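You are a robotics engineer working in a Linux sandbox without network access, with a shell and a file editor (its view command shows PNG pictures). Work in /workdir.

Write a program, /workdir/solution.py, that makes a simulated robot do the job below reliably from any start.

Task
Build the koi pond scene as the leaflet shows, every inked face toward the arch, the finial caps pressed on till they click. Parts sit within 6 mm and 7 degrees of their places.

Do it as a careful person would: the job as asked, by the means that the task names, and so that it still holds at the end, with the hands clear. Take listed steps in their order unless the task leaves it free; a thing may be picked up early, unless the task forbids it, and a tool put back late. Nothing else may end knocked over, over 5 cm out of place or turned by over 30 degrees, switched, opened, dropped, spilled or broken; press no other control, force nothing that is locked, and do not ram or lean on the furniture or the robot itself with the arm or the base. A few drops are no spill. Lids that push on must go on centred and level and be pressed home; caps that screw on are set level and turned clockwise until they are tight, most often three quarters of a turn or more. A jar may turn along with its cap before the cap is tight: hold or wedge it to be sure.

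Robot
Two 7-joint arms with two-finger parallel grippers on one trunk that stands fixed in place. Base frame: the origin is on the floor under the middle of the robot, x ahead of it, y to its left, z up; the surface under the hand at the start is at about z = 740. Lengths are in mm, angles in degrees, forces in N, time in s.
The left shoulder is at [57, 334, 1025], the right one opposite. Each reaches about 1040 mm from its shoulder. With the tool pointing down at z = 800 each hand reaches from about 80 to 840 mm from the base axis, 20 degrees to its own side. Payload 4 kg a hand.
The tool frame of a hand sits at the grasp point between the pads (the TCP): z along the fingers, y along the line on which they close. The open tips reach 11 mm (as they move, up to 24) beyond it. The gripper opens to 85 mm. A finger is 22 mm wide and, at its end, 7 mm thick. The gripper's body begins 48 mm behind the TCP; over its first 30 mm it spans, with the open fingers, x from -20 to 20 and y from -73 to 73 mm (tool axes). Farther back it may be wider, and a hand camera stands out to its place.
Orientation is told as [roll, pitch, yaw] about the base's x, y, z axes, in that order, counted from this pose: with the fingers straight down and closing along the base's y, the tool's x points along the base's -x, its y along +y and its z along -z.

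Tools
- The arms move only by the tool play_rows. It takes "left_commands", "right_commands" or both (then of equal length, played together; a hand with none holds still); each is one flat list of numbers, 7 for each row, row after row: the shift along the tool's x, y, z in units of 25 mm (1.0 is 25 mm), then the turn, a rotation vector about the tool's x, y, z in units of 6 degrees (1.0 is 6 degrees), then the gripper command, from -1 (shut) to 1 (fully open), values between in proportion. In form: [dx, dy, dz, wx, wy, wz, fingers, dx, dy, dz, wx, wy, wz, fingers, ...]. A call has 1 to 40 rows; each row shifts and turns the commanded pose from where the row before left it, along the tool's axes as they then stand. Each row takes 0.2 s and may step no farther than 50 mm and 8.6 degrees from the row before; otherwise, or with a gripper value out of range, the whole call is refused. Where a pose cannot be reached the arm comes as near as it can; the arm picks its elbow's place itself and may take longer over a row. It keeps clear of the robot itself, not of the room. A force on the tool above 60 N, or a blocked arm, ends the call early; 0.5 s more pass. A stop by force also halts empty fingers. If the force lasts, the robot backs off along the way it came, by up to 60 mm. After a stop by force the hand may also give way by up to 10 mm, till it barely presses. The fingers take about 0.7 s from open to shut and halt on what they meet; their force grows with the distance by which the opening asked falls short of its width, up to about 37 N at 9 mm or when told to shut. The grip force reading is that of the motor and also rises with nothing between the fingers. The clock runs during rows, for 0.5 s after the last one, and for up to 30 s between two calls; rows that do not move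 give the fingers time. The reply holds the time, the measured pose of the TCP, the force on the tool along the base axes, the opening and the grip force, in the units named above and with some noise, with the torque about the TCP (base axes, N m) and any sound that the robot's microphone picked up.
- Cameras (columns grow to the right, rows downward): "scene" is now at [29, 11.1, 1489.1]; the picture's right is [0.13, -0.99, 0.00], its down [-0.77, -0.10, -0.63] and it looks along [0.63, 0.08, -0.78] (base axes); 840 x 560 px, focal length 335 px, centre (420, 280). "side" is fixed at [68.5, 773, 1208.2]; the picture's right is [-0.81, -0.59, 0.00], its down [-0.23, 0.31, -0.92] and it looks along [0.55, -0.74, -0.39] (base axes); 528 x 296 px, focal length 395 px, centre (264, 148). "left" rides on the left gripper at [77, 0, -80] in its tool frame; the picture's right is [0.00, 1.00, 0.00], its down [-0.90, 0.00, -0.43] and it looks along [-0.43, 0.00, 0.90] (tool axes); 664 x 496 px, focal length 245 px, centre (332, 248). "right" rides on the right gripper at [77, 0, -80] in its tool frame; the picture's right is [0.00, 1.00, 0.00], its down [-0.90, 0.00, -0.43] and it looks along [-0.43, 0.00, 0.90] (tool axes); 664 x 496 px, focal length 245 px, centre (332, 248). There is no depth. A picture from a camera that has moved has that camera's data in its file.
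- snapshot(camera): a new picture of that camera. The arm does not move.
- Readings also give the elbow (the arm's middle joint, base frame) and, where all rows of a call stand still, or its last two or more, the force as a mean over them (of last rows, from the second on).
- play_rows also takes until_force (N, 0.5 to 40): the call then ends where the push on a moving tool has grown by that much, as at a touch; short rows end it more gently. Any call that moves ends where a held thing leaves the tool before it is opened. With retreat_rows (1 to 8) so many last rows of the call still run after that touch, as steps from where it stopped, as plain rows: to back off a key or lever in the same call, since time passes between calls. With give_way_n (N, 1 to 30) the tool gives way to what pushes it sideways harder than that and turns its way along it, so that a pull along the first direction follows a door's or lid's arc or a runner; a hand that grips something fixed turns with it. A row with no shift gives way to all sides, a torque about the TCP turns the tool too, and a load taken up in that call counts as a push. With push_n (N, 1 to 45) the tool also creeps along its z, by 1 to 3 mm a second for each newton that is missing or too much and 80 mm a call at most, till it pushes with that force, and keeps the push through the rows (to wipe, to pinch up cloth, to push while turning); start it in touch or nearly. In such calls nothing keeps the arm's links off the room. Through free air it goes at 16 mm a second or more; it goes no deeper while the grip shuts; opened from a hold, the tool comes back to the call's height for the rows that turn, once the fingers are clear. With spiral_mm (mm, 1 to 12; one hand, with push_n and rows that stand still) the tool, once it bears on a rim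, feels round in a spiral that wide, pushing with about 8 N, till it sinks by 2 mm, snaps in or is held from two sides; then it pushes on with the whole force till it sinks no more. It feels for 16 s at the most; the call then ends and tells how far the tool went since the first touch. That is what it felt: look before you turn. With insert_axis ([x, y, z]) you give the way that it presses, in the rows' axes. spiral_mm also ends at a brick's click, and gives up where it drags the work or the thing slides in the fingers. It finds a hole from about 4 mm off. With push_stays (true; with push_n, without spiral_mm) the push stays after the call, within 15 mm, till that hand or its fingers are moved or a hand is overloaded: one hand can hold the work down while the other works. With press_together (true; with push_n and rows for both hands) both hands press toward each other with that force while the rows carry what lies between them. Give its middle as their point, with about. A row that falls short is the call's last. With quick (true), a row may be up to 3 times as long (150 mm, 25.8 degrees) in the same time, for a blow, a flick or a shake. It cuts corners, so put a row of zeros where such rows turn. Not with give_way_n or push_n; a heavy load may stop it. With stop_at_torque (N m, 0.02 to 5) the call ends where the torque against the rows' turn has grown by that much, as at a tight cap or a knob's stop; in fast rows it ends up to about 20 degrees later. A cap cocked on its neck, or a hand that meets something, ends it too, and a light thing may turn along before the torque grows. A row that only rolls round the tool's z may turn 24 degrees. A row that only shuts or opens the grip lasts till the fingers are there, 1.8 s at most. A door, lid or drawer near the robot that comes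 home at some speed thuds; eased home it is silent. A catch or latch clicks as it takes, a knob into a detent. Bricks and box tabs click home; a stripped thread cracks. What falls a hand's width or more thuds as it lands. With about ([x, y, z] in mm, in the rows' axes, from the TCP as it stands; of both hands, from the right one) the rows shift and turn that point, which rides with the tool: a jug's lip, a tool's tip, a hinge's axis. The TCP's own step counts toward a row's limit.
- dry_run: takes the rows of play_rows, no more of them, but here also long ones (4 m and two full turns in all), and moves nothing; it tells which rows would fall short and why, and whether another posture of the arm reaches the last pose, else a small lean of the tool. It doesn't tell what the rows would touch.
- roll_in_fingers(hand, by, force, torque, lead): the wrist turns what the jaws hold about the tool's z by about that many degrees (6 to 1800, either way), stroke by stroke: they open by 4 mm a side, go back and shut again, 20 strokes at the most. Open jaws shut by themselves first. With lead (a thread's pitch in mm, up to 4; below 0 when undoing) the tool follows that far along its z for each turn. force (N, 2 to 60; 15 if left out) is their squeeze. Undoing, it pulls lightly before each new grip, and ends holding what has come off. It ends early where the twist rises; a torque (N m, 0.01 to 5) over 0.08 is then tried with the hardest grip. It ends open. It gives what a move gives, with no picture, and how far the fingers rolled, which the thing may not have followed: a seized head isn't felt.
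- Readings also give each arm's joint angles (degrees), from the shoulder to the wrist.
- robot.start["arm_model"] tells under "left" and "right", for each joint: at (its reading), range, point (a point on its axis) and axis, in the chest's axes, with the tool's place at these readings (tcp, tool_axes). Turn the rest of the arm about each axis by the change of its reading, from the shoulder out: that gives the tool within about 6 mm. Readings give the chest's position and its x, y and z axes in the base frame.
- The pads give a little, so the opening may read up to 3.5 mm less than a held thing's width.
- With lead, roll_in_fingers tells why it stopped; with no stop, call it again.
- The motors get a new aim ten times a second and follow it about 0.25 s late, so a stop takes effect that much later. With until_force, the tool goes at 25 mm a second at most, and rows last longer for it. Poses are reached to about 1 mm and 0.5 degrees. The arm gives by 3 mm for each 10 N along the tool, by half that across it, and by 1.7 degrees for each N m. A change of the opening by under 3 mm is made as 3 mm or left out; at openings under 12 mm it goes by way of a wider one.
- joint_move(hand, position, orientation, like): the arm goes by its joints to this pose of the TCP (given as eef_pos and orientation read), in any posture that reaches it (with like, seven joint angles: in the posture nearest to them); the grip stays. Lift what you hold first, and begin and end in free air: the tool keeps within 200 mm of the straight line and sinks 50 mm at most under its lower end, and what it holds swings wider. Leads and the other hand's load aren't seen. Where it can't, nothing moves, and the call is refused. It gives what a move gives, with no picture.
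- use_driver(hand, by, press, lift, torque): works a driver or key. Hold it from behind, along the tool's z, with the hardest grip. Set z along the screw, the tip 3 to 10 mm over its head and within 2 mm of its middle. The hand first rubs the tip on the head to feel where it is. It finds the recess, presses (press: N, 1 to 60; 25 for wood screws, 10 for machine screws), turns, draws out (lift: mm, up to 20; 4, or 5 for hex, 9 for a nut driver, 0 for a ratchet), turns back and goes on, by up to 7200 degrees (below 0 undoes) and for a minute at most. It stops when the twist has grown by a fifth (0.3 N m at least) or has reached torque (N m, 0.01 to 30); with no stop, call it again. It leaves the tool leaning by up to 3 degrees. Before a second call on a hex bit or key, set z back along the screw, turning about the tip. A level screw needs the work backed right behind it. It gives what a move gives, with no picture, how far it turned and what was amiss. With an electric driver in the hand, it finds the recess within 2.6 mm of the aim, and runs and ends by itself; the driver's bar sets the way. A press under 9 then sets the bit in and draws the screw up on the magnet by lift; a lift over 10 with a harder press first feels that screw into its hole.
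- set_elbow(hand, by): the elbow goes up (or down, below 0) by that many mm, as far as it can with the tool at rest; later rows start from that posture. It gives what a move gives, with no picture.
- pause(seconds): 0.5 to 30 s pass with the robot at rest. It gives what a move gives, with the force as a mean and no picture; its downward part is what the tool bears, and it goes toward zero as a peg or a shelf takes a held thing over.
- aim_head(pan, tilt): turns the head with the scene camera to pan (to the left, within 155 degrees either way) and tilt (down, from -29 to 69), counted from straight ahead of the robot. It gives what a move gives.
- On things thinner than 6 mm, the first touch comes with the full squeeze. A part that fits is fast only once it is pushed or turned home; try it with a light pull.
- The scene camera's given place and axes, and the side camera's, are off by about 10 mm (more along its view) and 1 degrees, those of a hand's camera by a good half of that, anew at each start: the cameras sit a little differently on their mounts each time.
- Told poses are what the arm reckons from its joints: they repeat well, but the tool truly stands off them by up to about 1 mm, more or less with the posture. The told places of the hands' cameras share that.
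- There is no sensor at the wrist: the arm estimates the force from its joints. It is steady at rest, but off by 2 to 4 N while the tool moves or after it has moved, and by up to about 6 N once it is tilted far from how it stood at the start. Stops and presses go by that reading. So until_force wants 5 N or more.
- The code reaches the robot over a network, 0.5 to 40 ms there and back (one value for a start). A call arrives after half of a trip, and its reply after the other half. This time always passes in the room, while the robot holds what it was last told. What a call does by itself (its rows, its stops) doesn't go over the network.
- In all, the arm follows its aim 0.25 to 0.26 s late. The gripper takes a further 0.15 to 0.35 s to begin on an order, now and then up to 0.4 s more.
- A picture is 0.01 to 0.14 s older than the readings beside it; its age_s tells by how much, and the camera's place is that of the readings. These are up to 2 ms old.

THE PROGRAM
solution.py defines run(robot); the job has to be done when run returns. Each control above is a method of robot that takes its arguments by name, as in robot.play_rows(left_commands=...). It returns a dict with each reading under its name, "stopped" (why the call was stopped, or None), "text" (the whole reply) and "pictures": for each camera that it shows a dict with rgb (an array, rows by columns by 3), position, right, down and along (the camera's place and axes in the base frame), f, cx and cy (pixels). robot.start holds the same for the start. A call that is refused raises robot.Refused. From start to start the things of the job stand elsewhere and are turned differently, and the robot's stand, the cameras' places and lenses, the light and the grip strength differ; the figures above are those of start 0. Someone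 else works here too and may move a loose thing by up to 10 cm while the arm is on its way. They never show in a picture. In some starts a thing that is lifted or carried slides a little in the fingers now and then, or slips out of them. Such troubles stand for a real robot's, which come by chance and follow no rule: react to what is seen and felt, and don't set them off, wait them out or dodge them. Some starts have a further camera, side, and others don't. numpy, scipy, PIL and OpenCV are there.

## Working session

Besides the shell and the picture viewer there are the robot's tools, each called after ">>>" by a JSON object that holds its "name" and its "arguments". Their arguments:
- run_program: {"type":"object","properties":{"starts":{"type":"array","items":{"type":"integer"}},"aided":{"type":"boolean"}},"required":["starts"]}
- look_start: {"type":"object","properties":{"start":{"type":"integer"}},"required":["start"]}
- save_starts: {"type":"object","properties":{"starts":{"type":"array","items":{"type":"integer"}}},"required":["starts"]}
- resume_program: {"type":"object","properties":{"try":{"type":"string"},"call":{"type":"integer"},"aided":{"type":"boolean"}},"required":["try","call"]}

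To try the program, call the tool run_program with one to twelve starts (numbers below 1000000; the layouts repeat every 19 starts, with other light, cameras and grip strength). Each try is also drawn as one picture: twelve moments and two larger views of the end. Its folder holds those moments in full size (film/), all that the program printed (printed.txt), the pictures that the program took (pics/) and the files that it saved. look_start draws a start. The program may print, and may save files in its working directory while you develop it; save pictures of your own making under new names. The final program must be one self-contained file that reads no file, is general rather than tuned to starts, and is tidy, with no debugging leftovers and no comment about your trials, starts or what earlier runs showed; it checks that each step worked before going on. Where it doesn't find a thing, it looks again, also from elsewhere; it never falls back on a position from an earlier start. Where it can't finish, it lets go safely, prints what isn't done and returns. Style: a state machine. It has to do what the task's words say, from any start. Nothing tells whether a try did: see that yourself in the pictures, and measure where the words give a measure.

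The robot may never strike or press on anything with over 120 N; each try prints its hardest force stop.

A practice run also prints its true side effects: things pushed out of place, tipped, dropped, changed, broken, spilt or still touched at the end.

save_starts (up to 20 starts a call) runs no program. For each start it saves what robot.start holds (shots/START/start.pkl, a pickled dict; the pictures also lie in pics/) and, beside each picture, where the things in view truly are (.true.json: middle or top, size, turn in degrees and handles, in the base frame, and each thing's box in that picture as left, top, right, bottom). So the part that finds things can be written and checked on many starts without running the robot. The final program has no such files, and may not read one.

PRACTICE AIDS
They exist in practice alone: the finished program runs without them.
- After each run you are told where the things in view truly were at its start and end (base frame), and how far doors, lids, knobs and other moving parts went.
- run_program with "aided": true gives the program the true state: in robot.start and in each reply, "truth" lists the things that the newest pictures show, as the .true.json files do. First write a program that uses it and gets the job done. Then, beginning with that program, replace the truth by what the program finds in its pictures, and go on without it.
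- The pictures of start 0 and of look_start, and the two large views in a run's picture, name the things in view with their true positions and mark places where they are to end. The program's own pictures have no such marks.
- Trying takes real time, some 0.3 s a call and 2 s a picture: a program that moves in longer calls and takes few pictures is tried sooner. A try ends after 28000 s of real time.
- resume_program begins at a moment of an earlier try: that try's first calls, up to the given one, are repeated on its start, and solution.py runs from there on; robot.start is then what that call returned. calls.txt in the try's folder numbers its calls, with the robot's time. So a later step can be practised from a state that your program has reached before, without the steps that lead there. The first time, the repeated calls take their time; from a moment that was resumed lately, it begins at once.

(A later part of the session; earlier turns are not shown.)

```bash
cd /workdir && ls && wc -l src/*.py dev/*.py && cat dev/j1.py && cat src/f_job.py
```

```text
dev
pics
runs
shots
solution.py
src
start0
tmp
    99 src/a_geo.py
   248 src/b_vis.py
   193 src/c_arm.py
   326 src/d_parts.py
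   199 src/e_scene.py
   318 src/f_job.py
    52 dev/cal1.py
    52 dev/cal2.py
    53 dev/cal3.py
    46 dev/cal4.py
    27 dev/cal5.py
    24 dev/e1.py
    29 dev/e2.py
    46 dev/e3.py
    31 dev/e4.py
    18 dev/e5.py
    42 dev/e6.py
    23 dev/e7.py
    18 dev/g.py
    16 dev/gp.py
     2 dev/j1.py
    58 dev/lib0.py
    98 dev/lib1.py
    61 dev/logv.py
     3 dev/mk.py
    74 dev/rec.py
     4 dev/rr.py
    15 dev/t1.py
    21 dev/t2.py
    17 dev/t3.py
    28 dev/t4.py
    26 dev/t5.py
    22 dev/t6.py
    19 dev/t7.py
    15 dev/v.py
  2323 total
def setup(job):
    for p in job.scene.parts[:13] + job.scene.parts[16:]: job.failures[p] = 9
# ---------------------------------------------------------------- the job

FOUND = 0.42                                  # the score from which a match counts
ON_GROUND = np.array([3, 3, 0, 0, 0, 3])      # how a lying thing may move


def middle(part, pose):
    return put(pose, (part.model.low + part.model.high) / 2)


class Job:
    """The state machine: each state is a method that returns the next state."""

    def __init__(self, robot):
        self.rig = Rig(robot)
        self.scene = Scene(self.rig)
        self.pilot = Pilot(self.scene)
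        self.tracker = self.rig.tracker
        self.part = self.arm = self.grasp = self.about = self.view = None
        self.failures = dict.fromkeys(self.scene.parts, 0)
        self.misses = 0

    def run(self):
        state = self.find_base
        while state:
            try:
                state = state()
            except (Trouble, self.rig.robot.Refused) as trouble:
                state = self.recover(trouble)

    # ---- getting to know the table

    def find_base(self):
        for arm in self.rig.arms:
            arm.grip(OPEN)
            home = self.pilot.lay_by(arm, spin(y=-10) @ DOWN)
            arm.swing(home, arm.posture(home, EASY)[0])
        for arm, x, y in [(self.rig.right, 560, 0), (self.rig.left, 520, 150), (self.rig.right, 450, -200), (self.rig.left, 650, 250)]:
            view = self.pilot.watch(arm, (x, y, 760), (430, 65, 0))
            rough = view and find_base(view, 765)
            if rough is not None:
                self.tracker.place_base(rough)
                self.tracker.update(arm, view)
                if self.tracker.agrees:
                    return self.survey
            self.tracker.placed = False
            self.pilot.park(arm)
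        raise Trouble('the base is not to be seen')

    def survey(self):
        """Each hand calibrates itself on the base and finds the parts in the rack on its side."""
        for arm in self.rig.right, self.rig.left:
            for spot in (280, 62, 0), (290, 45, -50 * arm.side):
                self.pilot.watch(arm, self.scene.base[:3, 3], spot)
            self.scan_rack(arm)
            for spot in (230, 30, -15 * arm.side), (250, 35, 20 * arm.side):
                self.pilot.watch(arm, self.scene.base[:3, 3], spot)
            for y, lean in (40, 50), (0, 15):
                T = self.scene.base @ pinch(y * arm.side, 110, lean, arm.side)
                path = self.pilot.route(arm, T, OPEN)
                if path:
                    self.pilot.follow(arm, path)
                    arm.look()
            self.pilot.park(arm)
        return self.choose

    def scan_rack(self, arm):
        parts = [part for part in self.scene.parts if isinstance(part, Cutout) and part.side == arm.side and not part.seated]
        for x, y, spot in (-10, 250, (330, 45, 0)), (20, 250, (300, 35, 20)), (-50, 250, (300, 55, -20)), (0, 300, (420, 50, 0)):
            view = self.pilot.watch(arm, put(self.scene.base, (x, y * arm.side, 35)), spot)
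            for part in parts[::-1] if view else ():
                if part.seen is None:
                    part.seen = self.find_standing(view, part, arm.side)
            if all(part.seen is not None for part in parts):
                break
        found = [part for part in parts if part.seen is not None]
        for first, second in itertools.combinations(found, 2):
            if first.model is second.model and first.seen[1, 3] > second.seen[1, 3]:
                first.seen, second.seen = second.seen, first.seen     # the outer twin goes to the far seat
        if found:
            self.scene.outline_rack(found)

    def find_standing(self, view, part, side):
        """Where a part stands in the rack on one side of the base, or None."""
        taken = cKDTree([pose[:3, 3] for _, pose in self.scene.known()] or [(0, 0, 0)])
        batches = [self.scene.base @ twist(mesh(x + span(-45, 45, 2.5), side * (y + span(-45, 45, 2.5)), -RACK, 0, 0, 0))
                   for x in (-160, -70, 20, 110) for y in (175, 265, 355)]
        batches = [poses[taken.query(poses[:, :3, 3])[0] > 25] for poses in batches]
        pose, score = part.model.match([view], batches, np.array([3, 3, 0, 0, 0, 0]), self.scene.sight(part, self.scene.top - RACK))
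        return pose if score > FOUND else None

    def find_again(self, views, part, reach):
        """Looks for a part within some mm of where it was last seen; True if it is there."""
        steps = span(-reach, reach, 1.5)
        if part.rests:
            free = np.abs(np.r_[(3, 3, 2 * (len(views) > 1)) @ part.seen[:3, :3], 3 * part.seen[2, :3]])
            wide = 500 / norm(part.model.high - part.model.low)
            batches = [twist(mesh(steps, steps, 0, 0, 0, 0)) @ frame(part.seen[:3, 3], turn((0, 0, yaw)) @ part.seen[:3, :3]) for yaw in (0, -wide, wide)]
            floor = -np.inf
        else:
            free, floor = np.array([3, 3, 0, 0, 0, 0.3]), self.scene.top - RACK
            batches = [part.seen @ twist(mesh(steps, steps, 0, 0, 0, 0))]
        pose, score = part.model.match(views, batches, free, self.scene.sight(part, floor))
        if score > FOUND:
            part.seen = pose
        return score > FOUND

    def find_lying(self, view, part):
        """The places where things like the part lie on the ground."""
        xs, ys = span(-330, 300, 2), span(-520, 520, 2)
        hidden, found = self.scene.sight(part), []
        for rest in part.rests:
            size = np.ptp(put(rest, part.model.cloud), axis=0)
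            X = put(self.scene.base, mesh(xs, ys, size[2] / 2 - BASE_SIZE[2]))
            mask = likeness(view.colours(X.reshape(len(xs), len(ys), 3)), part.model.ink) > 0.3
            mask[mask] = ~hidden(view, X[mask.ravel()])
            count, labels = cv2.connectedComponents(cv2.morphologyEx(np.uint8(mask), cv2.MORPH_CLOSE, np.ones((3, 3))))
            for k in np.flatnonzero(np.abs(np.log(4 * np.bincount(labels.ravel()) / size[:2].prod())) < 1.2):
                blob = X[labels.ravel() == k]
                axis = np.linalg.svd(blob - blob.mean(0), full_matrices=False)[2][0]
                long = size[1] > 3 * size[0]
                yaws = np.degrees(np.arctan(-axis[0] / axis[1])) + span(-4, 4, 1) if long else span(0, 345, 15)
                steps = twist(mesh(span(-10, 10, 2), span(-10, 10, 2) * (3 if long else 1), 0, 0, 0, 0))
                batches = [frame((*blob.mean(0)[:2], self.scene.ground), turn((0, 0, yaw))) @ steps @ rest for yaw in yaws]
                found.append(part.model.match([view], batches, np.abs(np.r_[ON_GROUND[:3] @ rest[:3, :3], ON_GROUND[3:] @ rest[:3, :3]]), hidden))
        return [pose for pose, score in sorted(found, key=lambda match: -match[1]) if score > FOUND]

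    # ---- one part after the other

    def choose(self):
        self.part = next((part for part in self.scene.parts if not part.seated and self.failures[part] < 4), None)
        if self.part is None:
            return self.finish
        return self.locate if self.part.seen is not None else self.search

    def search(self):
        """Looks for the part from more and more places."""
        part = self.part
        if not part.rests:
            self.scan_rack(self.rig.left if part.side > 0 else self.rig.right)
        for x, y, spot in [(-150, -120, (330, 65, 0)), (130, -250, (300, 70, 0)), (-150, 150, (330, 65, 0)), (-120, -380, (330, 70, 0)),
                           (0, -130, (260, 80, 0)), (0, 140, (260, 80, 0)), (50, -420, (330, 70, 0)), (0, 400, (330, 70, 0))]:
            if part.seen is not None:
                break
            arm = self.rig.left if y > 0 else self.rig.right
            self.make_room(arm, looking(put(self.scene.base, (x, y, -BASE_SIZE[2])), *spot))
            view = self.pilot.watch(arm, put(self.scene.base, (x, y, -BASE_SIZE[2])), spot)
            for other in self.scene.parts if view else ():
                if other.rests and self.scene.pose(other) is None:
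                    other.seen = next(iter(self.find_lying(view, other)), None)
        if part.seen is None:
            self.failures[part] += 1
            raise Trouble(f'the {part.name} is not to be seen')
        return self.locate

    def make_room(self, arm, *poses):
        """Parks the other hand if it is in the way of a hand at these poses."""
        other = self.rig.other(arm)
        theirs = cKDTree(np.vstack([put(other.pose, box_cloud(box, 20.0)) for box in hand_boxes(other.opening)]))
        mine = np.vstack([box_cloud(box, 20.0) for box in hand_boxes(30)])
        if min(theirs.query(put(T, mine))[0].min() for T in poses) < 35:
            self.pilot.park(other)

    def locate(self):
        """Takes a close look at the part."""
        part = self.part
        point = middle(part, part.seen)
        arm = self.rig.left if put(inv(self.scene.base), point)[1] > 60 else self.rig.right
        spot = (np.clip(norm(part.model.high - part.model.low) + 130, 180, 260), 55, 0) if part.rests else (220, 45, 0)
        for variant in (0, 0, 0), (30, 10, -25 * arm.side):
            self.make_room(arm, looking(point, *spot))
            self.view = self.pilot.watch(arm, point, np.add(spot, variant))
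            if self.view and self.find_again([self.view], part, 10):
                return self.plan
        part.seen = None
        return self.search

    def plan(self):
        """Chooses the hand, the grasp and the turn at the seat that leave the most room."""
        part, options = self.part, []
        for arm in self.rig.arms:
            open_gap, shut_gap = (Clearance(self.scene, arm, part.width + extra, part, other_hand=False) for extra in (part.spare, 9))
            for rank, grasp in enumerate(part.grasps(arm)):
                pick = part.seen @ grasp
                slack, room = min(arm.slack(pick), arm.slack(shift(z=35) @ pick)), open_gap(pick)
                for about in part.turns if slack > 0 and room > 0.5 else ():
                    place = self.scene.base @ part.seat @ spin(z=about) @ shift(z=5) @ grasp
                    least = min(slack, arm.slack(place), arm.slack(shift(z=part.depth + 15) @ place))
                    if least > 0 and shut_gap(place) > 1:
                        options.append((min(room, 6) + min(shut_gap(place), 7) + min(least, 30) / 6 - 0.3 * rank, arm, grasp, about, pick, place))
        ranked = []
        for value, arm, grasp, about, pick, place in sorted(options, key=lambda option: -option[0])[:40]:
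            postures = [arm.best_posture(T) for T in (pick, place)]
            if min(ease for _, ease in postures) > 2:
                ranked.append((value + sum(min(ease, 30) / 10 - 0.02 * norm((q - EASY)[4:6]) for q, ease in postures), arm, grasp, about))
        if not ranked:
            raise Trouble(f'there is no way to hold the {part.name}')
        _, self.arm, self.grasp, self.about = max(ranked, key=lambda option: option[0])
        return self.pick

    @property
    def seat(self):
        return self.scene.base @ self.part.seat @ spin(z=self.about)

    def pick(self):
        part, arm = self.part, self.arm
        self.make_room(arm, part.seen @ self.grasp, shift(z=60) @ part.seen @ self.grasp)
        opening, height = part.width + part.spare, 60 if part.rests else 22
        path = self.pilot.approach(arm, shift(z=height) @ part.seen @ self.grasp, opening, then=[part.seen @ self.grasp])
        if path is None:
            raise Trouble(f'the {part.name} is out of reach')
        arm.width = opening
        self.pilot.follow(arm, path)
        if part.rests:
            view = arm.look()
            if not self.find_again([view], part, 6):
                return self.locate
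            self.find_again([view, self.view], part, 1.5)
            arm.go(shift(z=22) @ part.seen @ self.grasp, step=12)
        if not arm.steer(part.seen @ self.grasp, step=5, until_force=12):
            raise Trouble(f'the fingers met something at the {part.name}')
        arm.grip(0)
        if not max(part.width - 4, 1) < arm.opening < part.width + 2.5:
            arm.grip(opening)
            raise Trouble(f'the fingers missed the {part.name}')
        self.scene.held, self.scene.holder, self.scene.grasp, self.misses = part, arm, self.grasp, 0
        if not arm.go(shift(z=TAB + 8) @ arm.pose, step=6):
            raise Trouble(f'the {part.name} did not come up')
        return self.carry

    def over_seat(self, height, offset=(0, 0)):
        """The tool's pose with the part's lower end that high over its hole."""
        return shift(*offset, self.part.depth + height) @ self.seat @ self.scene.grasp

    def carry(self):
        self.make_room(self.arm, self.over_seat(12), self.over_seat(80), between(self.arm.pose, self.over_seat(80), 0.7))
        self.pilot.travel(self.arm, self.over_seat(12), then=[self.over_seat(-self.part.depth)])
        return self.align

    def observe(self, spots):
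        """Pictures of the part and its seat from the free hand."""
        observer = self.rig.other(self.arm)
        point = put(self.seat, (0, 0, np.clip(self.part.model.high[2] / 3, 10, 25)))
        views = [view for view in (self.pilot.watch(observer, point, spot) for spot in spots) if view]
        if not views:
            raise Trouble('the free hand cannot see the seat')
        return views

    def gauge(self, views):
        """Measures how the part sits in the fingers."""
        part, tool = self.part, self.arm.pose
        pad = shift(z=TIP - 8)
        step = np.clip(200 / norm(part.model.high - part.model.low), 1, 5)
        for far, wide in (4.5, 3 * step), (18, 24):
            slides = span(-far, far, 1.5 if far < 5 else 2)
            batches = [tool @ pad @ twist(mesh(slides, 0, slides, 0, roll, 0)) @ inv(self.scene.grasp @ pad) for roll in span(-wide, wide, step)]
            pose, score = part.model.match(views, batches, part.play, self.scene.sight(part, self.scene.top))
            if score > FOUND + (0.1 if far < 5 else 0):
                self.scene.grasp = inv(pose) @ tool
                return
        raise Trouble(f'the {part.name} is not seen in the fingers')

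    def align(self):
        self.tracker.loosen(0.4, 0.15)
        own = self.arm.look()
        views = self.observe(self.part.spots)
        self.gauge(views + [own] * isinstance(self.part.model, Solid))
        return self.insert

    def insert(self):
        part, arm = self.part, self.arm
        offset = put(frame(R=self.scene.base[:3, :3]), [(0, 0, 0), (1.2, 0, 0), (-1.2, 0, 0), (0, 1.2, 0), (0, -1.2, 0), (2.2, 0, 0), (-2.2, 0, 0)][self.misses % 7])[:2]
        arm.steer(self.over_seat(6, offset), step=4, angle=2)
        arm.steer(self.over_seat(2.5, offset), step=2)
        arm.go(self.over_seat(0.8 - part.depth, offset), step=2, until_force=6)
        if (inv(self.seat) @ self.scene.pose(part))[2, 3] < part.depth - 5:
            self.gauge(self.observe(part.spots[-1:]))
            if np.all(put(inv(self.seat) @ self.scene.pose(part), mesh(0, (part.model.low[1], part.model.high[1]), 0))[:, 2] < part.depth - 5):
                return self.release
        self.misses += 1
        arm.steer(shift(z=12 + part.depth - (inv(self.seat) @ self.scene.pose(part))[2, 3]) @ arm.pose, step=4)
        if self.misses > 12:
            raise Trouble(f'the {part.name} does not go in')
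        return self.align

    def release(self):
        part, arm = self.part, self.arm
        arm.grip(max(12, part.width + 9))
        self.scene.held = self.scene.holder = None
        part.seated = True
        self.tracker.filled.add(part.hole)
        arm.go(shift(z=25) @ arm.pose, step=8)
        return self.choose

    # ---- trouble and the end

    def recover(self, trouble):
        print(trouble)
        if self.part is None:
            return None
        self.failures[self.part] += 1
        if self.scene.held is not None:
            if self.arm.opening > max(self.part.width - 4, 1):
                return None
            self.scene.held = self.scene.holder = self.part.seen = None
            self.failures[self.part] = 9
        return self.choose

    def finish(self):
        self.part = None
        for arm in self.rig.arms:
            self.pilot.park(arm)
        missing = [part.name for part in self.scene.parts if not part.seated]
        print('Not done: ' + ', '.join(missing) if missing else 'The scene is built.')


def run(robot):
    Job(robot).run()
```

```bash
cd /workdir && cat src/a_geo.py src/b_vis.py
```

```text
"""Builds the koi pond scene with two arms.

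Lengths are in mm, angles in degrees. Poses are 4x4 matrices in the robot's base frame.
One hand carries a part while the camera of the other hand measures how it hangs over its place.
"""
import itertools

import cv2
import numpy as np
from scipy.spatial import cKDTree
from scipy.spatial.transform import Rotation

inv = np.linalg.inv
norm = np.linalg.norm


# ---------------------------------------------------------------- geometry

def turn(v):
    """Rotation matrix (or matrices) of a rotation vector."""
    return Rotation.from_rotvec(np.array(v, float), degrees=True).as_matrix()


def turn_of(R):
    """Rotation vector of a rotation matrix or a pose."""
    return Rotation.from_matrix(R[:3, :3]).as_rotvec(degrees=True)


def frame(p=(0, 0, 0), R=np.eye(3)):
    T = np.eye(4)
    T[:3, :3], T[:3, 3] = R, p
    return T


def twist(v):
    """Pose (or poses) of a shift v[:3] and a rotation vector v[3:]."""
    v = np.asarray(v, float)
    T = np.zeros(v.shape[:-1] + (4, 4))
    T[..., :3, :3], T[..., :3, 3], T[..., 3, 3] = turn(v[..., 3:]), v[..., :3], 1
    return T


def shift(x=0.0, y=0.0, z=0.0):
    return frame((x, y, z))


def spin(x=0.0, y=0.0, z=0.0):
    return frame(R=turn((x, y, z)))


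def put(T, X):
    """Points X as seen from outside the frame (or frames) T."""
    return np.asarray(X, float) @ np.swapaxes(T[..., :3, :3], -1, -2) + (T[..., None, :3, 3] if T.ndim > 2 else T[:3, 3])


def unit(v):
    return v / np.maximum(norm(v, axis=-1, keepdims=True), 1e-9)


def span(low, high, step):
    return np.linspace(low, high, int(round((high - low) / step)) + 1)


def mesh(*axes):
    """All combinations of the values on the axes, one to a row."""
    return np.stack(np.meshgrid(*[np.atleast_1d(a).astype(float) for a in axes], indexing='ij'), -1).reshape(-1, len(axes))


def between(A, B, t):
    """The pose that share of the way from A to B."""
    return frame(A[:3, 3] + t * (B[:3, 3] - A[:3, 3]), A[:3, :3] @ turn(t * turn_of(inv(A) @ B)))


def apart(A, B):
    """The distance and the angle between two poses."""
    return norm(A[:3, 3] - B[:3, 3]), norm(turn_of(inv(A) @ B))


def box_cloud(box, step):
    """Points on a box, which is given by its low and its high corner."""
    X = mesh(*[span(low, high, min(step, high - low)) for low, high in zip(*box)])
    return X[((X == box[0]) | (X == box[1])).any(1)]


def boxes_hide(boxes, eye, X):
    """Which of the points lie behind any of the boxes."""
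    d = np.where(np.abs(X - eye) < 1e-6, 1e-6, X - eye)
    a, b = (boxes[:, :1] - eye) / d, (boxes[:, 1:] - eye) / d
    near, far = np.minimum(a, b).max(2), np.maximum(a, b).min(2)
    return ((near < far) & (near > 0) & (near < 1)).any(0)


DOWN = frame(R=np.diag([-1.0, 1.0, -1.0]))    # the tool with its fingers straight down


class Trouble(Exception):
    """A step did not work."""


# ---------------------------------------------------------------- pictures

class View:
    """A picture with its camera's pose."""

    def __init__(self, picture):
        u, _, vt = np.linalg.svd(np.array([picture['right'], picture['down'], picture['along']], float).T)
        self.told = self.pose = frame(picture['position'], u @ vt)
        self.rgb = np.asarray(picture['rgb'], np.float32)
        self.f, self.centre = picture['f'], np.array([picture['cx'], picture['cy']]) - 0.5
        self.white = np.full(3, 155.0)        # the mat's colour
        self.hands = []                       # the hands' inverse poses and boxes when it was taken

    @property
    def eye(self):
        return self.pose[:3, 3]

    def project(self, X, pose=None):
        q = put(inv(self.pose if pose is None else pose), X)
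        return self.centre + self.f * q[..., :2] / np.maximum(q[..., 2:], 1.0)

    def inside(self, pixels, margin=3):
        return ((pixels > margin) & (pixels < np.array(self.rgb.shape[1::-1]) - 1 - margin)).all(-1)

    def pick(self, pixels, image=None, method=cv2.INTER_LINEAR):
        """The image's values at a two-dimensional array of pixels."""
        return cv2.remap(self.rgb if image is None else image, np.clip(pixels, -9, 9999).astype(np.float32), None, method)

    def colours(self, X):
        """The colours at a two-dimensional array of points, where the mat's is (100, 100, 100)."""
        return self.pick(self.project(X)) * np.float32(100 / self.white)

    def edges(self, X, along, outward, reach, channel=None):
        """Looks for an edge up to `reach` pixels to either side of each point.

        `channel` weighs the colours so that they rise outward; without it any change of colour counts.
        Gives the pixels, the outward directions in the picture, the edges' offsets and their strengths.
        """
        pixels = self.project(X)
        t = unit(self.project(X + 0.1 * along) - pixels)
        n = t[:, ::-1] * (1, -1)
        n *= np.where(((self.project(X + 0.1 * outward) - pixels) * n).sum(1) < 0, -1, 1)[:, None]
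        steps = span(-reach - 0.75, reach + 0.75, 0.25)
        line = pixels[:, None] + steps[None, :, None] * n[:, None]
        profile = np.mean([self.pick(line + k * t[:, None], method=cv2.INTER_CUBIC) for k in (-0.6, 0, 0.6)], 0)
        slope = profile[:, 4:] - profile[:, :-4]
        slope = norm(slope, axis=2) if channel is None else (slope * channel[:, None]).sum(2)
        peaks = (slope[:, 1:-1] >= slope[:, :-2]) & (slope[:, 1:-1] >= slope[:, 2:])
        i = np.argmax(np.where(peaks, slope[:, 1:-1], 0) * np.exp(-0.5 * (steps[3:-3] / reach) ** 2), 1)
        k = np.arange(len(i))
        before, top, after = slope[k, i], slope[k, i + 1], slope[k, i + 2]
        offset = steps[i + 3] + 0.125 * np.clip((before - after) / np.minimum(before - 2 * top + after, -1e-6), -1, 1)
        return pixels, n, offset, top * peaks[k, i] * self.inside(pixels, reach + 2)


def robust_fit(residuals, start, information, mean, rounds=4):
    """Least squares with a Gaussian prior that sets outliers aside; gives the answer and its information."""
    x = np.array(start, float)
    r = residuals(x)
    J = np.stack([(residuals(x + 0.01 * e) - r) / 0.01 for e in np.eye(len(x))], 1)
    for k in range(rounds + 1):
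        weight = 1 / (1 + (r / (1.0 if k > 1 else 3.0)) ** 2)
        H = information + J.T @ (J * weight[:, None])
        x -= np.linalg.solve(H, J.T @ (weight * r) + information @ (x - mean))
        r = residuals(x)
    return x, H


# ---------------------------------------------------------------- the base and the calibration

PITCH = 19.0                                  # between the rows of slots; row 0 is at the back
BASE_SIZE = np.array([188.0, 230.0, 20.0])
SOCKETS = [(-76.0, 99.0), (-76.0, -99.0)]
HOLES = ([((4 - row) * PITCH, 0.0, 3.7, 121.2) for row in range(0, 9, 2)]
         + [((4 - row) * PITCH, s * y, 3.7, 17.2) for row, y in ((1, 60), (3, 32), (5, 50), (7, 26)) for s in (1, -1)]
         + [(x, y, 14.8, 14.8) for x, y in SOCKETS])


def hole_edges():
    """Points on the rims of the base's holes, in facing pairs, with their outward directions and their holes."""
    rows = []
    for k, (x, y, dx, dy) in enumerate(HOLES):
        for t in span(-0.5, 0.5, 1 / max(4, dy // 9))[1:-1]:
            rows += [(x + s * dx / 2, y + t * dy, 0, s, 0, 0, k) for s in (1, -1)]
        for t in (-0.25, 0, 0.25) if dx > 10 else (0, 0):
            rows += [(x + t * dx, y + s * dy / 2, 0, 0, s, 0, k) for s in (1, -1)]
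    rows = np.array(rows, float)
    return rows[:, :3], rows[:, 3:6], rows[:, 6].astype(int)


def border_edges():
    """Points on the border of the base's top, with their outward directions."""
    N = np.repeat([[1.0, 0, 0], [-1, 0, 0], [0, 1, 0], [0, -1, 0]], 14, 0)
    t = np.tile(span(-0.92, 0.92, 1.84 / 13), 4)[:, None]
    return (N + t * np.cross(N, (0, 0, 1))) * BASE_SIZE / 2, N


def find_base(view, top):
    """The base's rough pose from its pattern of slots, or None; `top` is about the height of its top."""
    best, scale = (0.55, None), 2.0
    filled = cv2.morphologyEx(view.rgb, cv2.MORPH_CLOSE, np.ones((9, 9), np.uint8))
    wood = (filled[..., 0] > 1.3 * filled[..., 2] + 10) & (filled[..., 1] > 0.55 * filled[..., 0])
    slots = np.clip(np.log((filled[..., 0] + 10) / (view.rgb[..., 0] + 10)) - 0.1, 0, 0.5) * wood
    pattern = np.zeros((1200, 1200), np.float32)
    for x, y, dx, dy in HOLES:
        cv2.rectangle(pattern, np.int32(4 * np.array([y - dy / 2, x - dx / 2]) + 600), np.int32(4 * np.array([y + dy / 2, x + dx / 2]) + 599), 1.0, -1)
    pattern = cv2.GaussianBlur(cv2.resize(pattern, (150, 150), interpolation=cv2.INTER_AREA), (0, 0), 0.8)
    xs, ys = span(200, 1000, scale), span(-500, 500, scale)
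    for z in top + span(-30, 30, 10):
        floor = cv2.GaussianBlur(view.pick(view.project(mesh(xs, ys, z)).reshape(len(xs), len(ys), 2), slots), (0, 0), 0.6)
        floor += 0.03 * (np.indices(floor.shape).sum(0) % 2).astype(np.float32)   # so that bare ground scores low
        for yaw in span(-24, 24, 2):
            turned = cv2.warpAffine(pattern, cv2.getRotationMatrix2D((74.5, 74.5), -yaw, 1), (150, 150))[22:128, 15:135]
            _, score, _, (j, i) = cv2.minMaxLoc(cv2.matchTemplate(floor, turned, cv2.TM_CCOEFF_NORMED))
            if score > best[0]:
                best = score, np.array([xs[i] + 52.5 * scale, ys[j] + 59.5 * scale, z, yaw])
    return best[1]


class Tracker:
    """A Kalman filter for the base's place and for what is amiss in the told poses.

    For each arm it holds the camera's error on its mount, the offsets of the seven joints, and
    a small remainder that lasts only while the arm stays near its posture.
    """
    MOUNT, JOINTS, REMAINDER = np.arange(6), np.arange(6, 13), np.arange(13, 19)
    BASE = np.arange(38, 42)
    SPREAD = np.array([4.0] * 3 + [0.6] * 3 + [0.12] * 7 + [0.25] * 3 + [0.04] * 3)

    def __init__(self):
        self.x = np.zeros(42)
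        self.P = np.diag(np.r_[self.SPREAD, self.SPREAD, np.ones(4)] ** 2)
        self.postures = {}
        self.placed = False
        self.filled = set()                   # holes that hold a part
        self.hidden = lambda view, X: np.zeros(len(X), bool)
        self.whites = {}                      # the mat's colour in each camera
        self.support = self.expected = 0      # how many edges agreed in the last picture, and how many should have

    @staticmethod
    def base_at(v):
        return shift(*v[:3]) @ spin(z=v[3])

    @property
    def base(self):
        return self.base_at(self.x[self.BASE])

    @property
    def agrees(self):
        """Whether the last picture showed the base where it is thought to be."""
        return self.support >= max(20, 0.5 * self.expected)

    def place_base(self, v):
        self.x[self.BASE], self.placed = v, True
        self.P[self.BASE, :] = self.P[:, self.BASE] = 0
        self.loosen(8.0, 2.0)
        self.P[40, 40] = 10.0 ** 2

    def loosen(self, distance, angle):
        """The base may have slid."""
        self.P[self.BASE, self.BASE] += np.array([distance, distance, 0, angle]) ** 2

    def follow(self, arm):
        """Lets the remainder fade as the arm changes its posture; gives the arm's place in the state."""
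        first, q = 19 * (arm.side < 0), arm.read('joint angles')
        keep = np.exp(-(norm(q - self.postures.setdefault(arm.name, q)) / 40) ** 2)
        if keep < 0.9:
            i = first + self.REMAINDER
            self.x[i] *= keep
            self.P[i, :] *= keep
            self.P[:, i] *= keep
            self.P[i, i] += (1 - keep ** 2) * self.SPREAD[self.REMAINDER] ** 2
            self.postures[arm.name] = q
        return first

    def error_of(self, v, joints, tcp):
        points, axes = joints
        offsets, remainder = v[self.JOINTS], v[self.REMAINDER]
        d = np.radians(offsets) @ np.cross(axes, tcp - points) + remainder[:3]
        return frame(tcp + d, turn(offsets @ axes + remainder[3:])) @ frame(-tcp)

    def arm_error(self, arm):
        first = self.follow(arm)
        return self.error_of(self.x[first:first + 19], arm.joints(), arm.read('eef_pos'))

    def measure(self, view, base, reach):
        """The base's edges in a picture: points in the base's frame, their pixels and their directions there,
        and how many points should have been in sight."""
        X, N, hole = hole_edges()
        border, out = border_edges()
        facing = ((put(inv(base), view.eye) - border) * out).sum(1) > 0
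        border[facing, 2] = -BASE_SIZE[2]
        channel = np.vstack([np.tile([0.7, 0.3, 0], (len(X), 1)), np.tile([-1.0, 0, 1], (len(border), 1))])
        m, X, N = len(X), np.vstack([X, border]), np.vstack([N, out]) @ base[:3, :3].T
        pixels, n, offset, strength = view.edges(put(base, X), np.cross(N, (0, 0, 1)), N, reach, channel)
        beside = view.pick((pixels + (offset + np.r_[np.full(m, 2.0), np.full(len(X) - m, -2.5)])[:, None] * n)[None])[0]
        in_sight = view.inside(pixels, reach + 2) & ~self.hidden(view, put(base, X))
        in_sight[:m] &= ~np.isin(hole, list(self.filled))
        good = in_sight & (strength > 0.09 * beside[:, 0] + 2) & (beside[:, 0] > 1.15 * beside[:, 2] + 5)
        good[:m] = np.repeat(good[:m].reshape(-1, 2).all(1), 2)
        offset[:m] -= np.repeat(offset[:m].reshape(-1, 2).mean(1), 2)
        offset[m:] += np.where(facing, 0.7, 0.15)     # shade makes the border seem to lie farther in
        return X[good], (pixels + offset[:, None] * n)[good], n[good], in_sight.sum()

    def update(self, arm, view):
        """Fits the base in a picture and sets the picture's true pose."""
        first = self.follow(arm)
        joints, tcp = arm.joints(), arm.read('eef_pos')
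        marks = mesh((-60, 60), (-60, 60), 0)

        def camera(x):
            v = x[first:first + 19]
            return self.error_of(v, joints, tcp) @ view.told @ twist(v[self.MOUNT])

        def corners(x):
            return view.project(put(self.base_at(x[self.BASE]), marks), camera(x)).ravel()

        view.pose, view.white = camera(self.x), self.whites.get(arm.name, view.white)
        self.support = self.expected = 0
        if not self.placed:
            return
        x, information = self.x, inv(self.P)
        J = np.stack([(corners(x + 0.01 * e) - corners(x)) / 0.01 for e in np.eye(42)], 1)
        doubt = np.sqrt(np.diag(J @ self.P @ J.T).max())
        rough = find_base(view, x[40]) if doubt > 3 and not self.filled else None
        if rough is not None:
            seen = view.project(put(self.base_at(rough), marks)).ravel()
            x, _ = robust_fit(lambda x: (corners(x) - seen) / 3, x, information, self.x)
        for reach in [r for r in (6, 4) if r < 3 * doubt] + [3, 2, 1.5]:
            view.pose = camera(x)
            X, pixels, n, self.expected = self.measure(view, self.base_at(x[self.BASE]), reach)
            if len(X) < 12:
                break

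            def residuals(x):
                return ((view.project(put(self.base_at(x[self.BASE]), X), camera(x)) - pixels) * n).sum(1) / (0.2 * reach)
            x, H = robust_fit(residuals, x, information, self.x)
        else:
            self.support = int((np.abs(residuals(x)) < 1.5).sum())
        if self.agrees:
            self.x, self.P = x, inv(H)
        view.pose = camera(self.x)
        if self.agrees and self.support > 150 and arm.name not in self.whites:
            border, out = border_edges()
            mat = view.pick(view.project(put(self.base, border + 12 * out - (0, 0, BASE_SIZE[2])))[None])[0]
            view.white = self.whites[arm.name] = np.median(mat[mat[:, 2] >= np.median(mat[:, 2])], 0)
```

```bash
cd /workdir && cat src/c_arm.py src/e_scene.py
```

```text
# ---------------------------------------------------------------- arms

TIP = 24.0                                    # from the grasp point to the shut fingertips
OPEN = 85.0
WRIST = 309.0                                 # from the grasp point back to the wrist's centre
REACH = (270.0, 730.0)                        # usable distances from the shoulder to the wrist's centre
CAMERA = frame((77, 0, -80), turn((0, -25.3, 0)) @ turn((0, 0, 90)))   # a hand camera in the tool frame
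EASY = np.array([-5.0, 35, -40, 80, 25, 70, 120])                      # joint angles with the elbow up and out


def tip_at(opening):
    return TIP - 13 * (opening / OPEN) ** 2


def hand_boxes(opening):
    """Boxes that hold the hand, as their low and high corners in the tool frame."""
    h, tip = opening / 2, tip_at(opening)
    boxes = [((-20, -min(h + 60, 73), -80), (20, min(h + 60, 73), -48)), ((-38, -45, -120), (38, 45, -80)),
             ((38, -47, -122), (100, 47, -78)), ((-47, -47, -165), (80, 47, -120)), ((-50, -50, -360), (50, 50, -165))]
    for x, inner, outer, back, front in ((11, h, h + 7.5, tip - 6, tip), (11, h, h + 13, tip - 38, tip - 6),
                                         (15, h, h + 28, tip - 44, tip - 38), (20, 0.7 * h, h + 36, tip - 54, tip - 44),
                                         (20, 0.3 * h, h + 48, -48, tip - 54)):
        outer = min(outer, 73)
        boxes += [((-x, inner, back), (x, outer, front)), ((-x, -outer, back), (x, -inner, front))]
    return np.array(boxes, float)


def looking(point, distance, elevation, azimuth):
    """The tool pose at which the hand camera faces a point; at azimuth 0 it looks along x."""
    level = frame(R=np.array([[0, 0, 1], [1, 0, 0], [0, 1, 0]], float))
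    return frame(point) @ spin(z=azimuth) @ spin(y=elevation) @ shift(-distance) @ level @ inv(CAMERA)


class Arm:
    """One arm: its readings, its calibrated pose and its moves."""

    def __init__(self, rig, name):
        self.rig, self.name = rig, name
        self.side = 1 if name == 'left' else -1
        self.model = {key: np.array(rig.robot.start['arm_model'][name][key], float)
                      for key in ('at', 'range', 'point', 'axis', 'tcp', 'tool_axes')}
        self.chest = frame(rig.state['chest position'], np.array(rig.state['chest axes'], float).T)
        self.aim = self.told
        self.width = self.opening

    def read(self, key):
        return np.array(self.rig.state[f'{self.name}_{key}'], float)

    @property
    def opening(self):
        return float(self.read('opening'))

    @property
    def told(self):
        R = Rotation.from_euler('xyz', self.read('orientation'), degrees=True).as_matrix()
        return frame(self.read('eef_pos'), R) @ DOWN

    @property
    def error(self):
        """What turns a told pose into the true one, in the present posture."""
        return self.rig.tracker.arm_error(self)

    @property
    def pose(self):
        return self.error @ self.told

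    def chain(self, q):
        """The tool's pose at these joint angles, a point on each joint's axis, and the axes."""
        T, points, axes = self.chest, [], []
        turns = turn(unit(self.model['axis']) * (q - self.model['at'])[:, None])
        for point, axis, R in zip(self.model['point'], unit(self.model['axis']), turns):
            points.append(put(T, point))
            axes.append(T[:3, :3] @ axis)
            T = T @ frame(point - R @ point, R)
        return T @ frame(self.model['tcp'], self.model['tool_axes'].T), np.array(points), np.array(axes)

    def joints(self):
        return self.chain(self.read('joint angles'))[1:]

    def posture(self, T, q):
        """Joint angles near q that reach a pose, and how many degrees they keep from their limits; -1 if there are none."""
        low, high = self.model['range'].T
        for k in range(40):
            tool, points, axes = self.chain(q)
            miss = np.r_[T[:3, 3] - tool[:3, 3], 5 * turn_of(T @ inv(tool))]
            if k > 8 and norm(miss) < 1:
                return q, np.minimum(q - low, high - q).min()
            J = np.vstack([np.radians(np.cross(axes, tool[:3, 3] - points)).T, 5 * axes.T])
            undo = J.T @ inv(J @ J.T + 0.02 * np.eye(6))
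            ease = np.clip(low + 30 - q, 0, None) - np.clip(q - high + 30, 0, None) + (EASY - q) * np.eye(7)[2] * 0.3
            step = undo @ miss + (ease - undo @ J @ ease) * (k < 20)
            q = np.clip(q + step / max(1, np.abs(step).max() / 25), low, high)
        return q, -1.0

    def best_posture(self, T):
        """The posture with the elbow up that reaches a pose most easily."""
        seeds = [np.r_[EASY[:4], wrist] for wrist in ((25, 70, 120), (25, 70, 0), (25, 70, -120), (-60, -50, 120), (-60, -50, -60))]
        return max((self.posture(T, q) for q in seeds), key=lambda found: min(found[1], 25) - 0.03 * norm((found[0] - EASY)[:6]))

    def slack(self, T):
        """How far the wrist stays inside its reach at this tool pose."""
        distance = norm(put(T, (0, 0, -WRIST)) - put(self.chest, (57, 334 * self.side, 0)))
        return min(distance - REACH[0], REACH[1] - distance)

    def rows(self, start, targets, step, angle):
        """Rows that lead the tool along straight lines through told poses."""
        rows = []
        for target in targets:
            d, w = target[:3, 3] - start[:3, 3], turn_of(inv(start) @ target)
            n = int(max(1, np.ceil(norm(d) / step), np.ceil(norm(w) / angle)))
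            for i in range(n):
                R = start[:3, :3] @ turn(w * i / n)
                rows.append([*(R.T @ d / n / 25), *(w / n / 6), np.clip(2 * self.width / OPEN - 1, -1, 1)])
            start = target
        return rows

    def commands(self, rows):
        return {f'{self.name}_commands': [float(v) for row in rows for v in row]}

    def play(self, rows, **options):
        """Plays rows; False if the robot stopped them."""
        for i in range(0, len(rows), 40):
            if self.rig.call('play_rows', **self.commands(rows[i:i + 40]), **options)['stopped']:
                self.aim = self.told
                return False
        return True

    def go(self, target, step=40.0, angle=8.0, **options):
        """Moves straight to a true pose; False if the robot stopped on the way or fell short."""
        target = inv(self.error) @ target
        rows, self.aim = self.rows(self.aim, [target], step, angle), target
        done = self.play(rows, **options)
        distance, angle = apart(self.aim, self.told)
        if distance > 5 or angle > 2.5:
            self.aim = self.told
            return False
        return done

    def steer(self, target, **options):
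        """Like go, but makes up for how far the arm now stands off its aim."""
        self.aim = self.told
        return self.go(target, **options)

    def swing(self, target, like):
        """Goes to a pose by the joints, into a posture like the given one."""
        angles = Rotation.from_matrix((target @ DOWN)[:3, :3]).as_euler('xyz', degrees=True)
        try:
            stopped = self.rig.call('joint_move', hand=self.name, position=target[:3, 3].tolist(),
                                    orientation=angles.tolist(), like=[float(v) for v in like])['stopped']
        except self.rig.robot.Refused:
            return False
        self.aim = self.told
        return not stopped

    def can_go(self, targets):
        if min(self.slack(T) for T in targets) < 0:
            return False
        try:
            return 'fall short' not in self.rig.robot.dry_run(**self.commands(self.rows(self.aim, targets, 1000, 45)))['text']
        except self.rig.robot.Refused:
            return False

    def grip(self, width):
        self.width = width
        self.play(self.rows(self.aim, [self.aim] * 2, 1, 1))

    def look(self):
        """A picture from this hand, which also refines the calibration and the base's place."""
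        self.rig.call('pause', seconds=0.5)
        view = View(self.rig.robot.snapshot(camera=self.name)['pictures'][self.name])
        view.hands = [(inv(arm.pose), hand_boxes(arm.opening)) for arm in self.rig.arms]
        self.rig.tracker.update(self, view)
        return view


class Rig:
    """The robot with its latest readings."""

    def __init__(self, robot):
        self.robot, self.state = robot, robot.start
        self.left, self.right = self.arms = Arm(self, 'left'), Arm(self, 'right')
        self.tracker = Tracker()
        self.clicks = 0

    def call(self, tool, **arguments):
        self.state = getattr(self.robot, tool)(**arguments)
        self.clicks += 'click' in self.state['text'].lower()
        return self.state

    def other(self, arm):
        return self.right if arm is self.left else self.left


# ---------------------------------------------------------------- the scene

class Scene:
    """What is known of the things on the table."""

    def __init__(self, rig):
        self.rig, self.parts = rig, kit()
        self.racks = []                       # points on the racks' boards
        self.held = self.holder = self.grasp = None   # the grasp is the tool's pose in the held part's frame
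        rig.tracker.hidden = self.sight()

    @property
    def base(self):
        return self.rig.tracker.base

    @property
    def top(self):
        return self.base[2, 3]

    @property
    def ground(self):
        return self.top - BASE_SIZE[2]

    def pose(self, part):
        if part is self.held:
            return self.holder.pose @ inv(self.grasp)
        return self.base @ part.seat if part.seated else part.seen

    def known(self, but=None):
        return [(part, self.pose(part)) for part in self.parts if part is not but and self.pose(part) is not None]

    def sight(self, of=None, floor=-np.inf):
        """A test for the points that lie below a floor or are hidden in a picture by anything but one part."""
        def hidden(view, X):
            result = X[:, 2] < floor - 0.5
            for undo, boxes in view.hands:
                result |= boxes_hide(boxes, put(undo, view.eye), put(undo, X))
            for part, pose in self.known(but=of):
                result |= part.model.hides(put(inv(pose), view.eye), put(inv(pose), X))
            return result
        return hidden

    def outline_rack(self, parts):
        feet = np.vstack([put(inv(self.base) @ part.seen, part.model.cloud[part.model.cloud[:, 2] < -1]) for part in parts])
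        box = np.array([np.r_[feet.min(0)[:2] - 18.5, -BASE_SIZE[2]], np.r_[feet.max(0)[:2] + 18.5, -RACK]])
        self.racks.append(put(self.base, box_cloud(box, 6.0)))

    def obstacles(self, but=None):
        """Points on everything but the ground, the hands and the held part."""
        if not self.rig.tracker.placed:
            return np.zeros((1, 3))
        board = box_cloud(np.array([(-0.5, -0.5, -1), (0.5, 0.5, 0)]) * BASE_SIZE, 6.0)
        leaflet = put(shift(130, 0, -BASE_SIZE[2]) @ spin(y=29), mesh(0, span(-240, 230, 12), span(0, 330, 12)))
        parts = [put(pose, part.model.cloud) for part, pose in self.known(but) if part is not self.held]
        return np.vstack([put(self.base, board), put(self.base, leaflet), *self.racks, *parts])


class Clearance:
    """Tells how far a hand, with its load, stays from the things about it."""
    AMPLE = 30.0

    def __init__(self, scene, arm, opening, but=None, other_hand=True):
        self.points = scene.obstacles(but)
        if other_hand:
            other = scene.rig.other(arm)
            self.points = np.vstack([self.points] + [put(other.pose, box_cloud(box + [[-8], [8]], 15.0)) for box in hand_boxes(other.opening)])
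        self.ground = scene.ground if scene.rig.tracker.placed else -np.inf
        self.boxes = hand_boxes(opening)
        self.corners = np.vstack([mesh(*box.T) for box in self.boxes])
        self.bounds = self.corners.min(0) - self.AMPLE, self.corners.max(0) + self.AMPLE
        self.load = None
        if scene.held is not None and scene.holder is arm:
            cloud = scene.held.model.cloud
            self.load, self.tree = put(inv(scene.grasp), cloud[::len(cloud) // 400 + 1]), cKDTree(self.points)

    def __call__(self, T):
        X = put(inv(T), self.points)
        X = X[((X > self.bounds[0]) & (X < self.bounds[1])).all(1)]
        outside = np.maximum(self.boxes[:, :1] - X, X - self.boxes[:, 1:])
        gaps = norm(np.maximum(outside, 0), axis=2) + np.minimum(outside.max(2), 0)
        gap = min(gaps.min(initial=self.AMPLE), put(T, self.corners)[:, 2].min() - self.ground + 2.5)
        if self.load is not None:
            load = put(T, self.load)
            gap = min(gap, load[:, 2].min() - self.ground, self.tree.query(load, distance_upper_bound=self.AMPLE)[0].min())
        return gap


def along(path):
    """Closely spaced poses on straight lines through a path's poses."""
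    for A, B in zip(path, path[1:]):
        distance, angle = apart(A, B)
        for t in np.linspace(0, 1, int(distance / 9 + angle / 4) + 2):
            yield between(A, B, t)


class Pilot:
    """Leads the hands round the things of the scene."""
    MARGIN = 14.0
    VARIANTS = [(0, 0, 0), (20, 8, 0), (0, 8, 15), (0, 8, -15), (-25, 0, 0), (40, 18, 0), (0, -10, 0), (30, 15, 30),
                (30, 15, -30), (-40, -15, 0), (-30, 25, 0), (80, 0, 0)]      # of a camera's distance, elevation and azimuth

    def __init__(self, scene):
        self.scene = scene

    def routes(self, arm, goal, opening):
        """Ways that go up, across and down again, the best first."""
        start, gap = arm.pose, Clearance(self.scene, arm, opening)
        tight = [max(0, self.MARGIN - gap(T)) for T in (start, goal)]
        found, best = [], -np.inf
        for rise, corner in itertools.product((0, 15, 30, 50, 75, 105, 140, 180, 230), (None, 0, 1)):
            cost = 0.05 * rise + (corner is not None)
            if self.MARGIN - cost < best - 1.5:
                continue
            level = min(start[2, 3], goal[2, 3]) + rise
            across = [shift(z=max(0, level - T[2, 3])) @ T for T in (start, goal)]
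            if corner is not None:
                legs = np.abs(goal[:2, 3] - start[:2, 3])
                if legs.min() < 10:
                    continue
                across.insert(1, between(*across, legs[corner] / legs.sum()))
                across[1][corner, 3], across[1][1 - corner, 3] = goal[corner, 3], start[1 - corner, 3]
            checks = itertools.chain(((T, 0, 10) for T in along(across)), ((T, tight[0], 0) for T in along([start, across[0]])),
                                     ((T, tight[1], 0) for T in along([goal, across[-1]])))
            least = self.MARGIN
            for T, excuse, sag in checks:
                least = min(least, gap(T) + excuse, gap(shift(z=-sag) @ T) + 3 if sag else least)
                if least < 2.5 or least - cost < best - 1.5 or arm.slack(T) < min(0, arm.slack(start)) - 1:
                    break
            else:
                best = max(best, least - cost)
                path = [start, *across, goal]
                found.append((least - cost, [B for A, B in zip(path, path[1:]) if max(apart(A, B)) > 0.5]))
        return [path for _, path in sorted(found, key=lambda route: -route[0])]

    def route(self, arm, goal, opening, then=()):
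        """The best way to a pose that the arm can follow from its present posture, with some further poses; or None."""
        return next((path for path in self.routes(arm, goal, opening)[:2] if arm.can_go([*path, goal, *then])), None)

    def follow(self, arm, path):
        for T in path:
            distance = apart(arm.pose, T)[0]
            if not arm.go(T, step=np.clip(distance / 4, 8, 30 if self.scene.holder is arm else 45)):
                raise Trouble(f'the {arm.name} hand was held up on its way')

    def lay_by(self, arm, orientation):
        """A pose high on the arm's own side, with the tool turned as given."""
        T = frame((0, 0, self.scene.top + 290 if self.scene.rig.tracker.placed else arm.pose[2, 3]), orientation[:3, :3])
        T[:2, 3] = (400, 360 * arm.side) - put(T, (0, 0, -WRIST / 3))[:2]
        return T

    def unwind(self, arm, goal):
        """Takes up a posture from which a pose is easy to reach."""
        like, ease = arm.best_posture(goal)
        if ease < 3:
            return False
        safe = self.lay_by(arm, arm.pose)
        if arm.pose[2, 3] < safe[2, 3] - 40:
            path = self.route(arm, safe, arm.opening) or self.route(arm, frame((*arm.pose[:2, 3], safe[2, 3] - 30), safe[:3, :3]), arm.opening)
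            if path is None:
                return False
            self.follow(arm, path)
        return arm.swing(self.lay_by(arm, goal), arm.posture(self.lay_by(arm, goal), like)[0])

    def approach(self, arm, goal, opening=None, then=()):
        """Gives a way to a pose, after changing the arm's posture if need be; or None."""
        opening = arm.opening if opening is None else opening
        path = self.route(arm, goal, opening, then)
        if path is None and self.unwind(arm, goal):
            path = self.route(arm, goal, opening, then)
        return path

    def travel(self, arm, goal, then=()):
        path = self.approach(arm, goal, then=then)
        if path is None:
            raise Trouble(f'the {arm.name} hand finds no way')
        self.follow(arm, path)

    def park(self, arm):
        self.travel(arm, self.lay_by(arm, spin(y=-10) @ DOWN))

    def watch(self, arm, point, spot, variants=VARIANTS):
        """A picture of a point from about the given distance, elevation and azimuth; or None."""
        gap, yaw = Clearance(self.scene, arm, OPEN), turn_of(self.scene.base)[2]
        poses = [looking(point, *(np.add(spot, variant) + (0, 0, yaw))) for variant in variants]
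        poses = [T for T in poses if arm.slack(T) > 8 and gap(T) > 16]
        if poses and max(apart(arm.pose, poses[0])) < 6:
            path = []
        else:
            path = next((path for path in (self.route(arm, T, arm.opening) for T in poses[:4]) if path is not None), None)
            if path is None and poses:
                path = self.approach(arm, poses[0])
        if path is None:
            return None
        self.follow(arm, path)
        if arm.width < OPEN - 3:
            arm.grip(OPEN)
        return arm.look()
```

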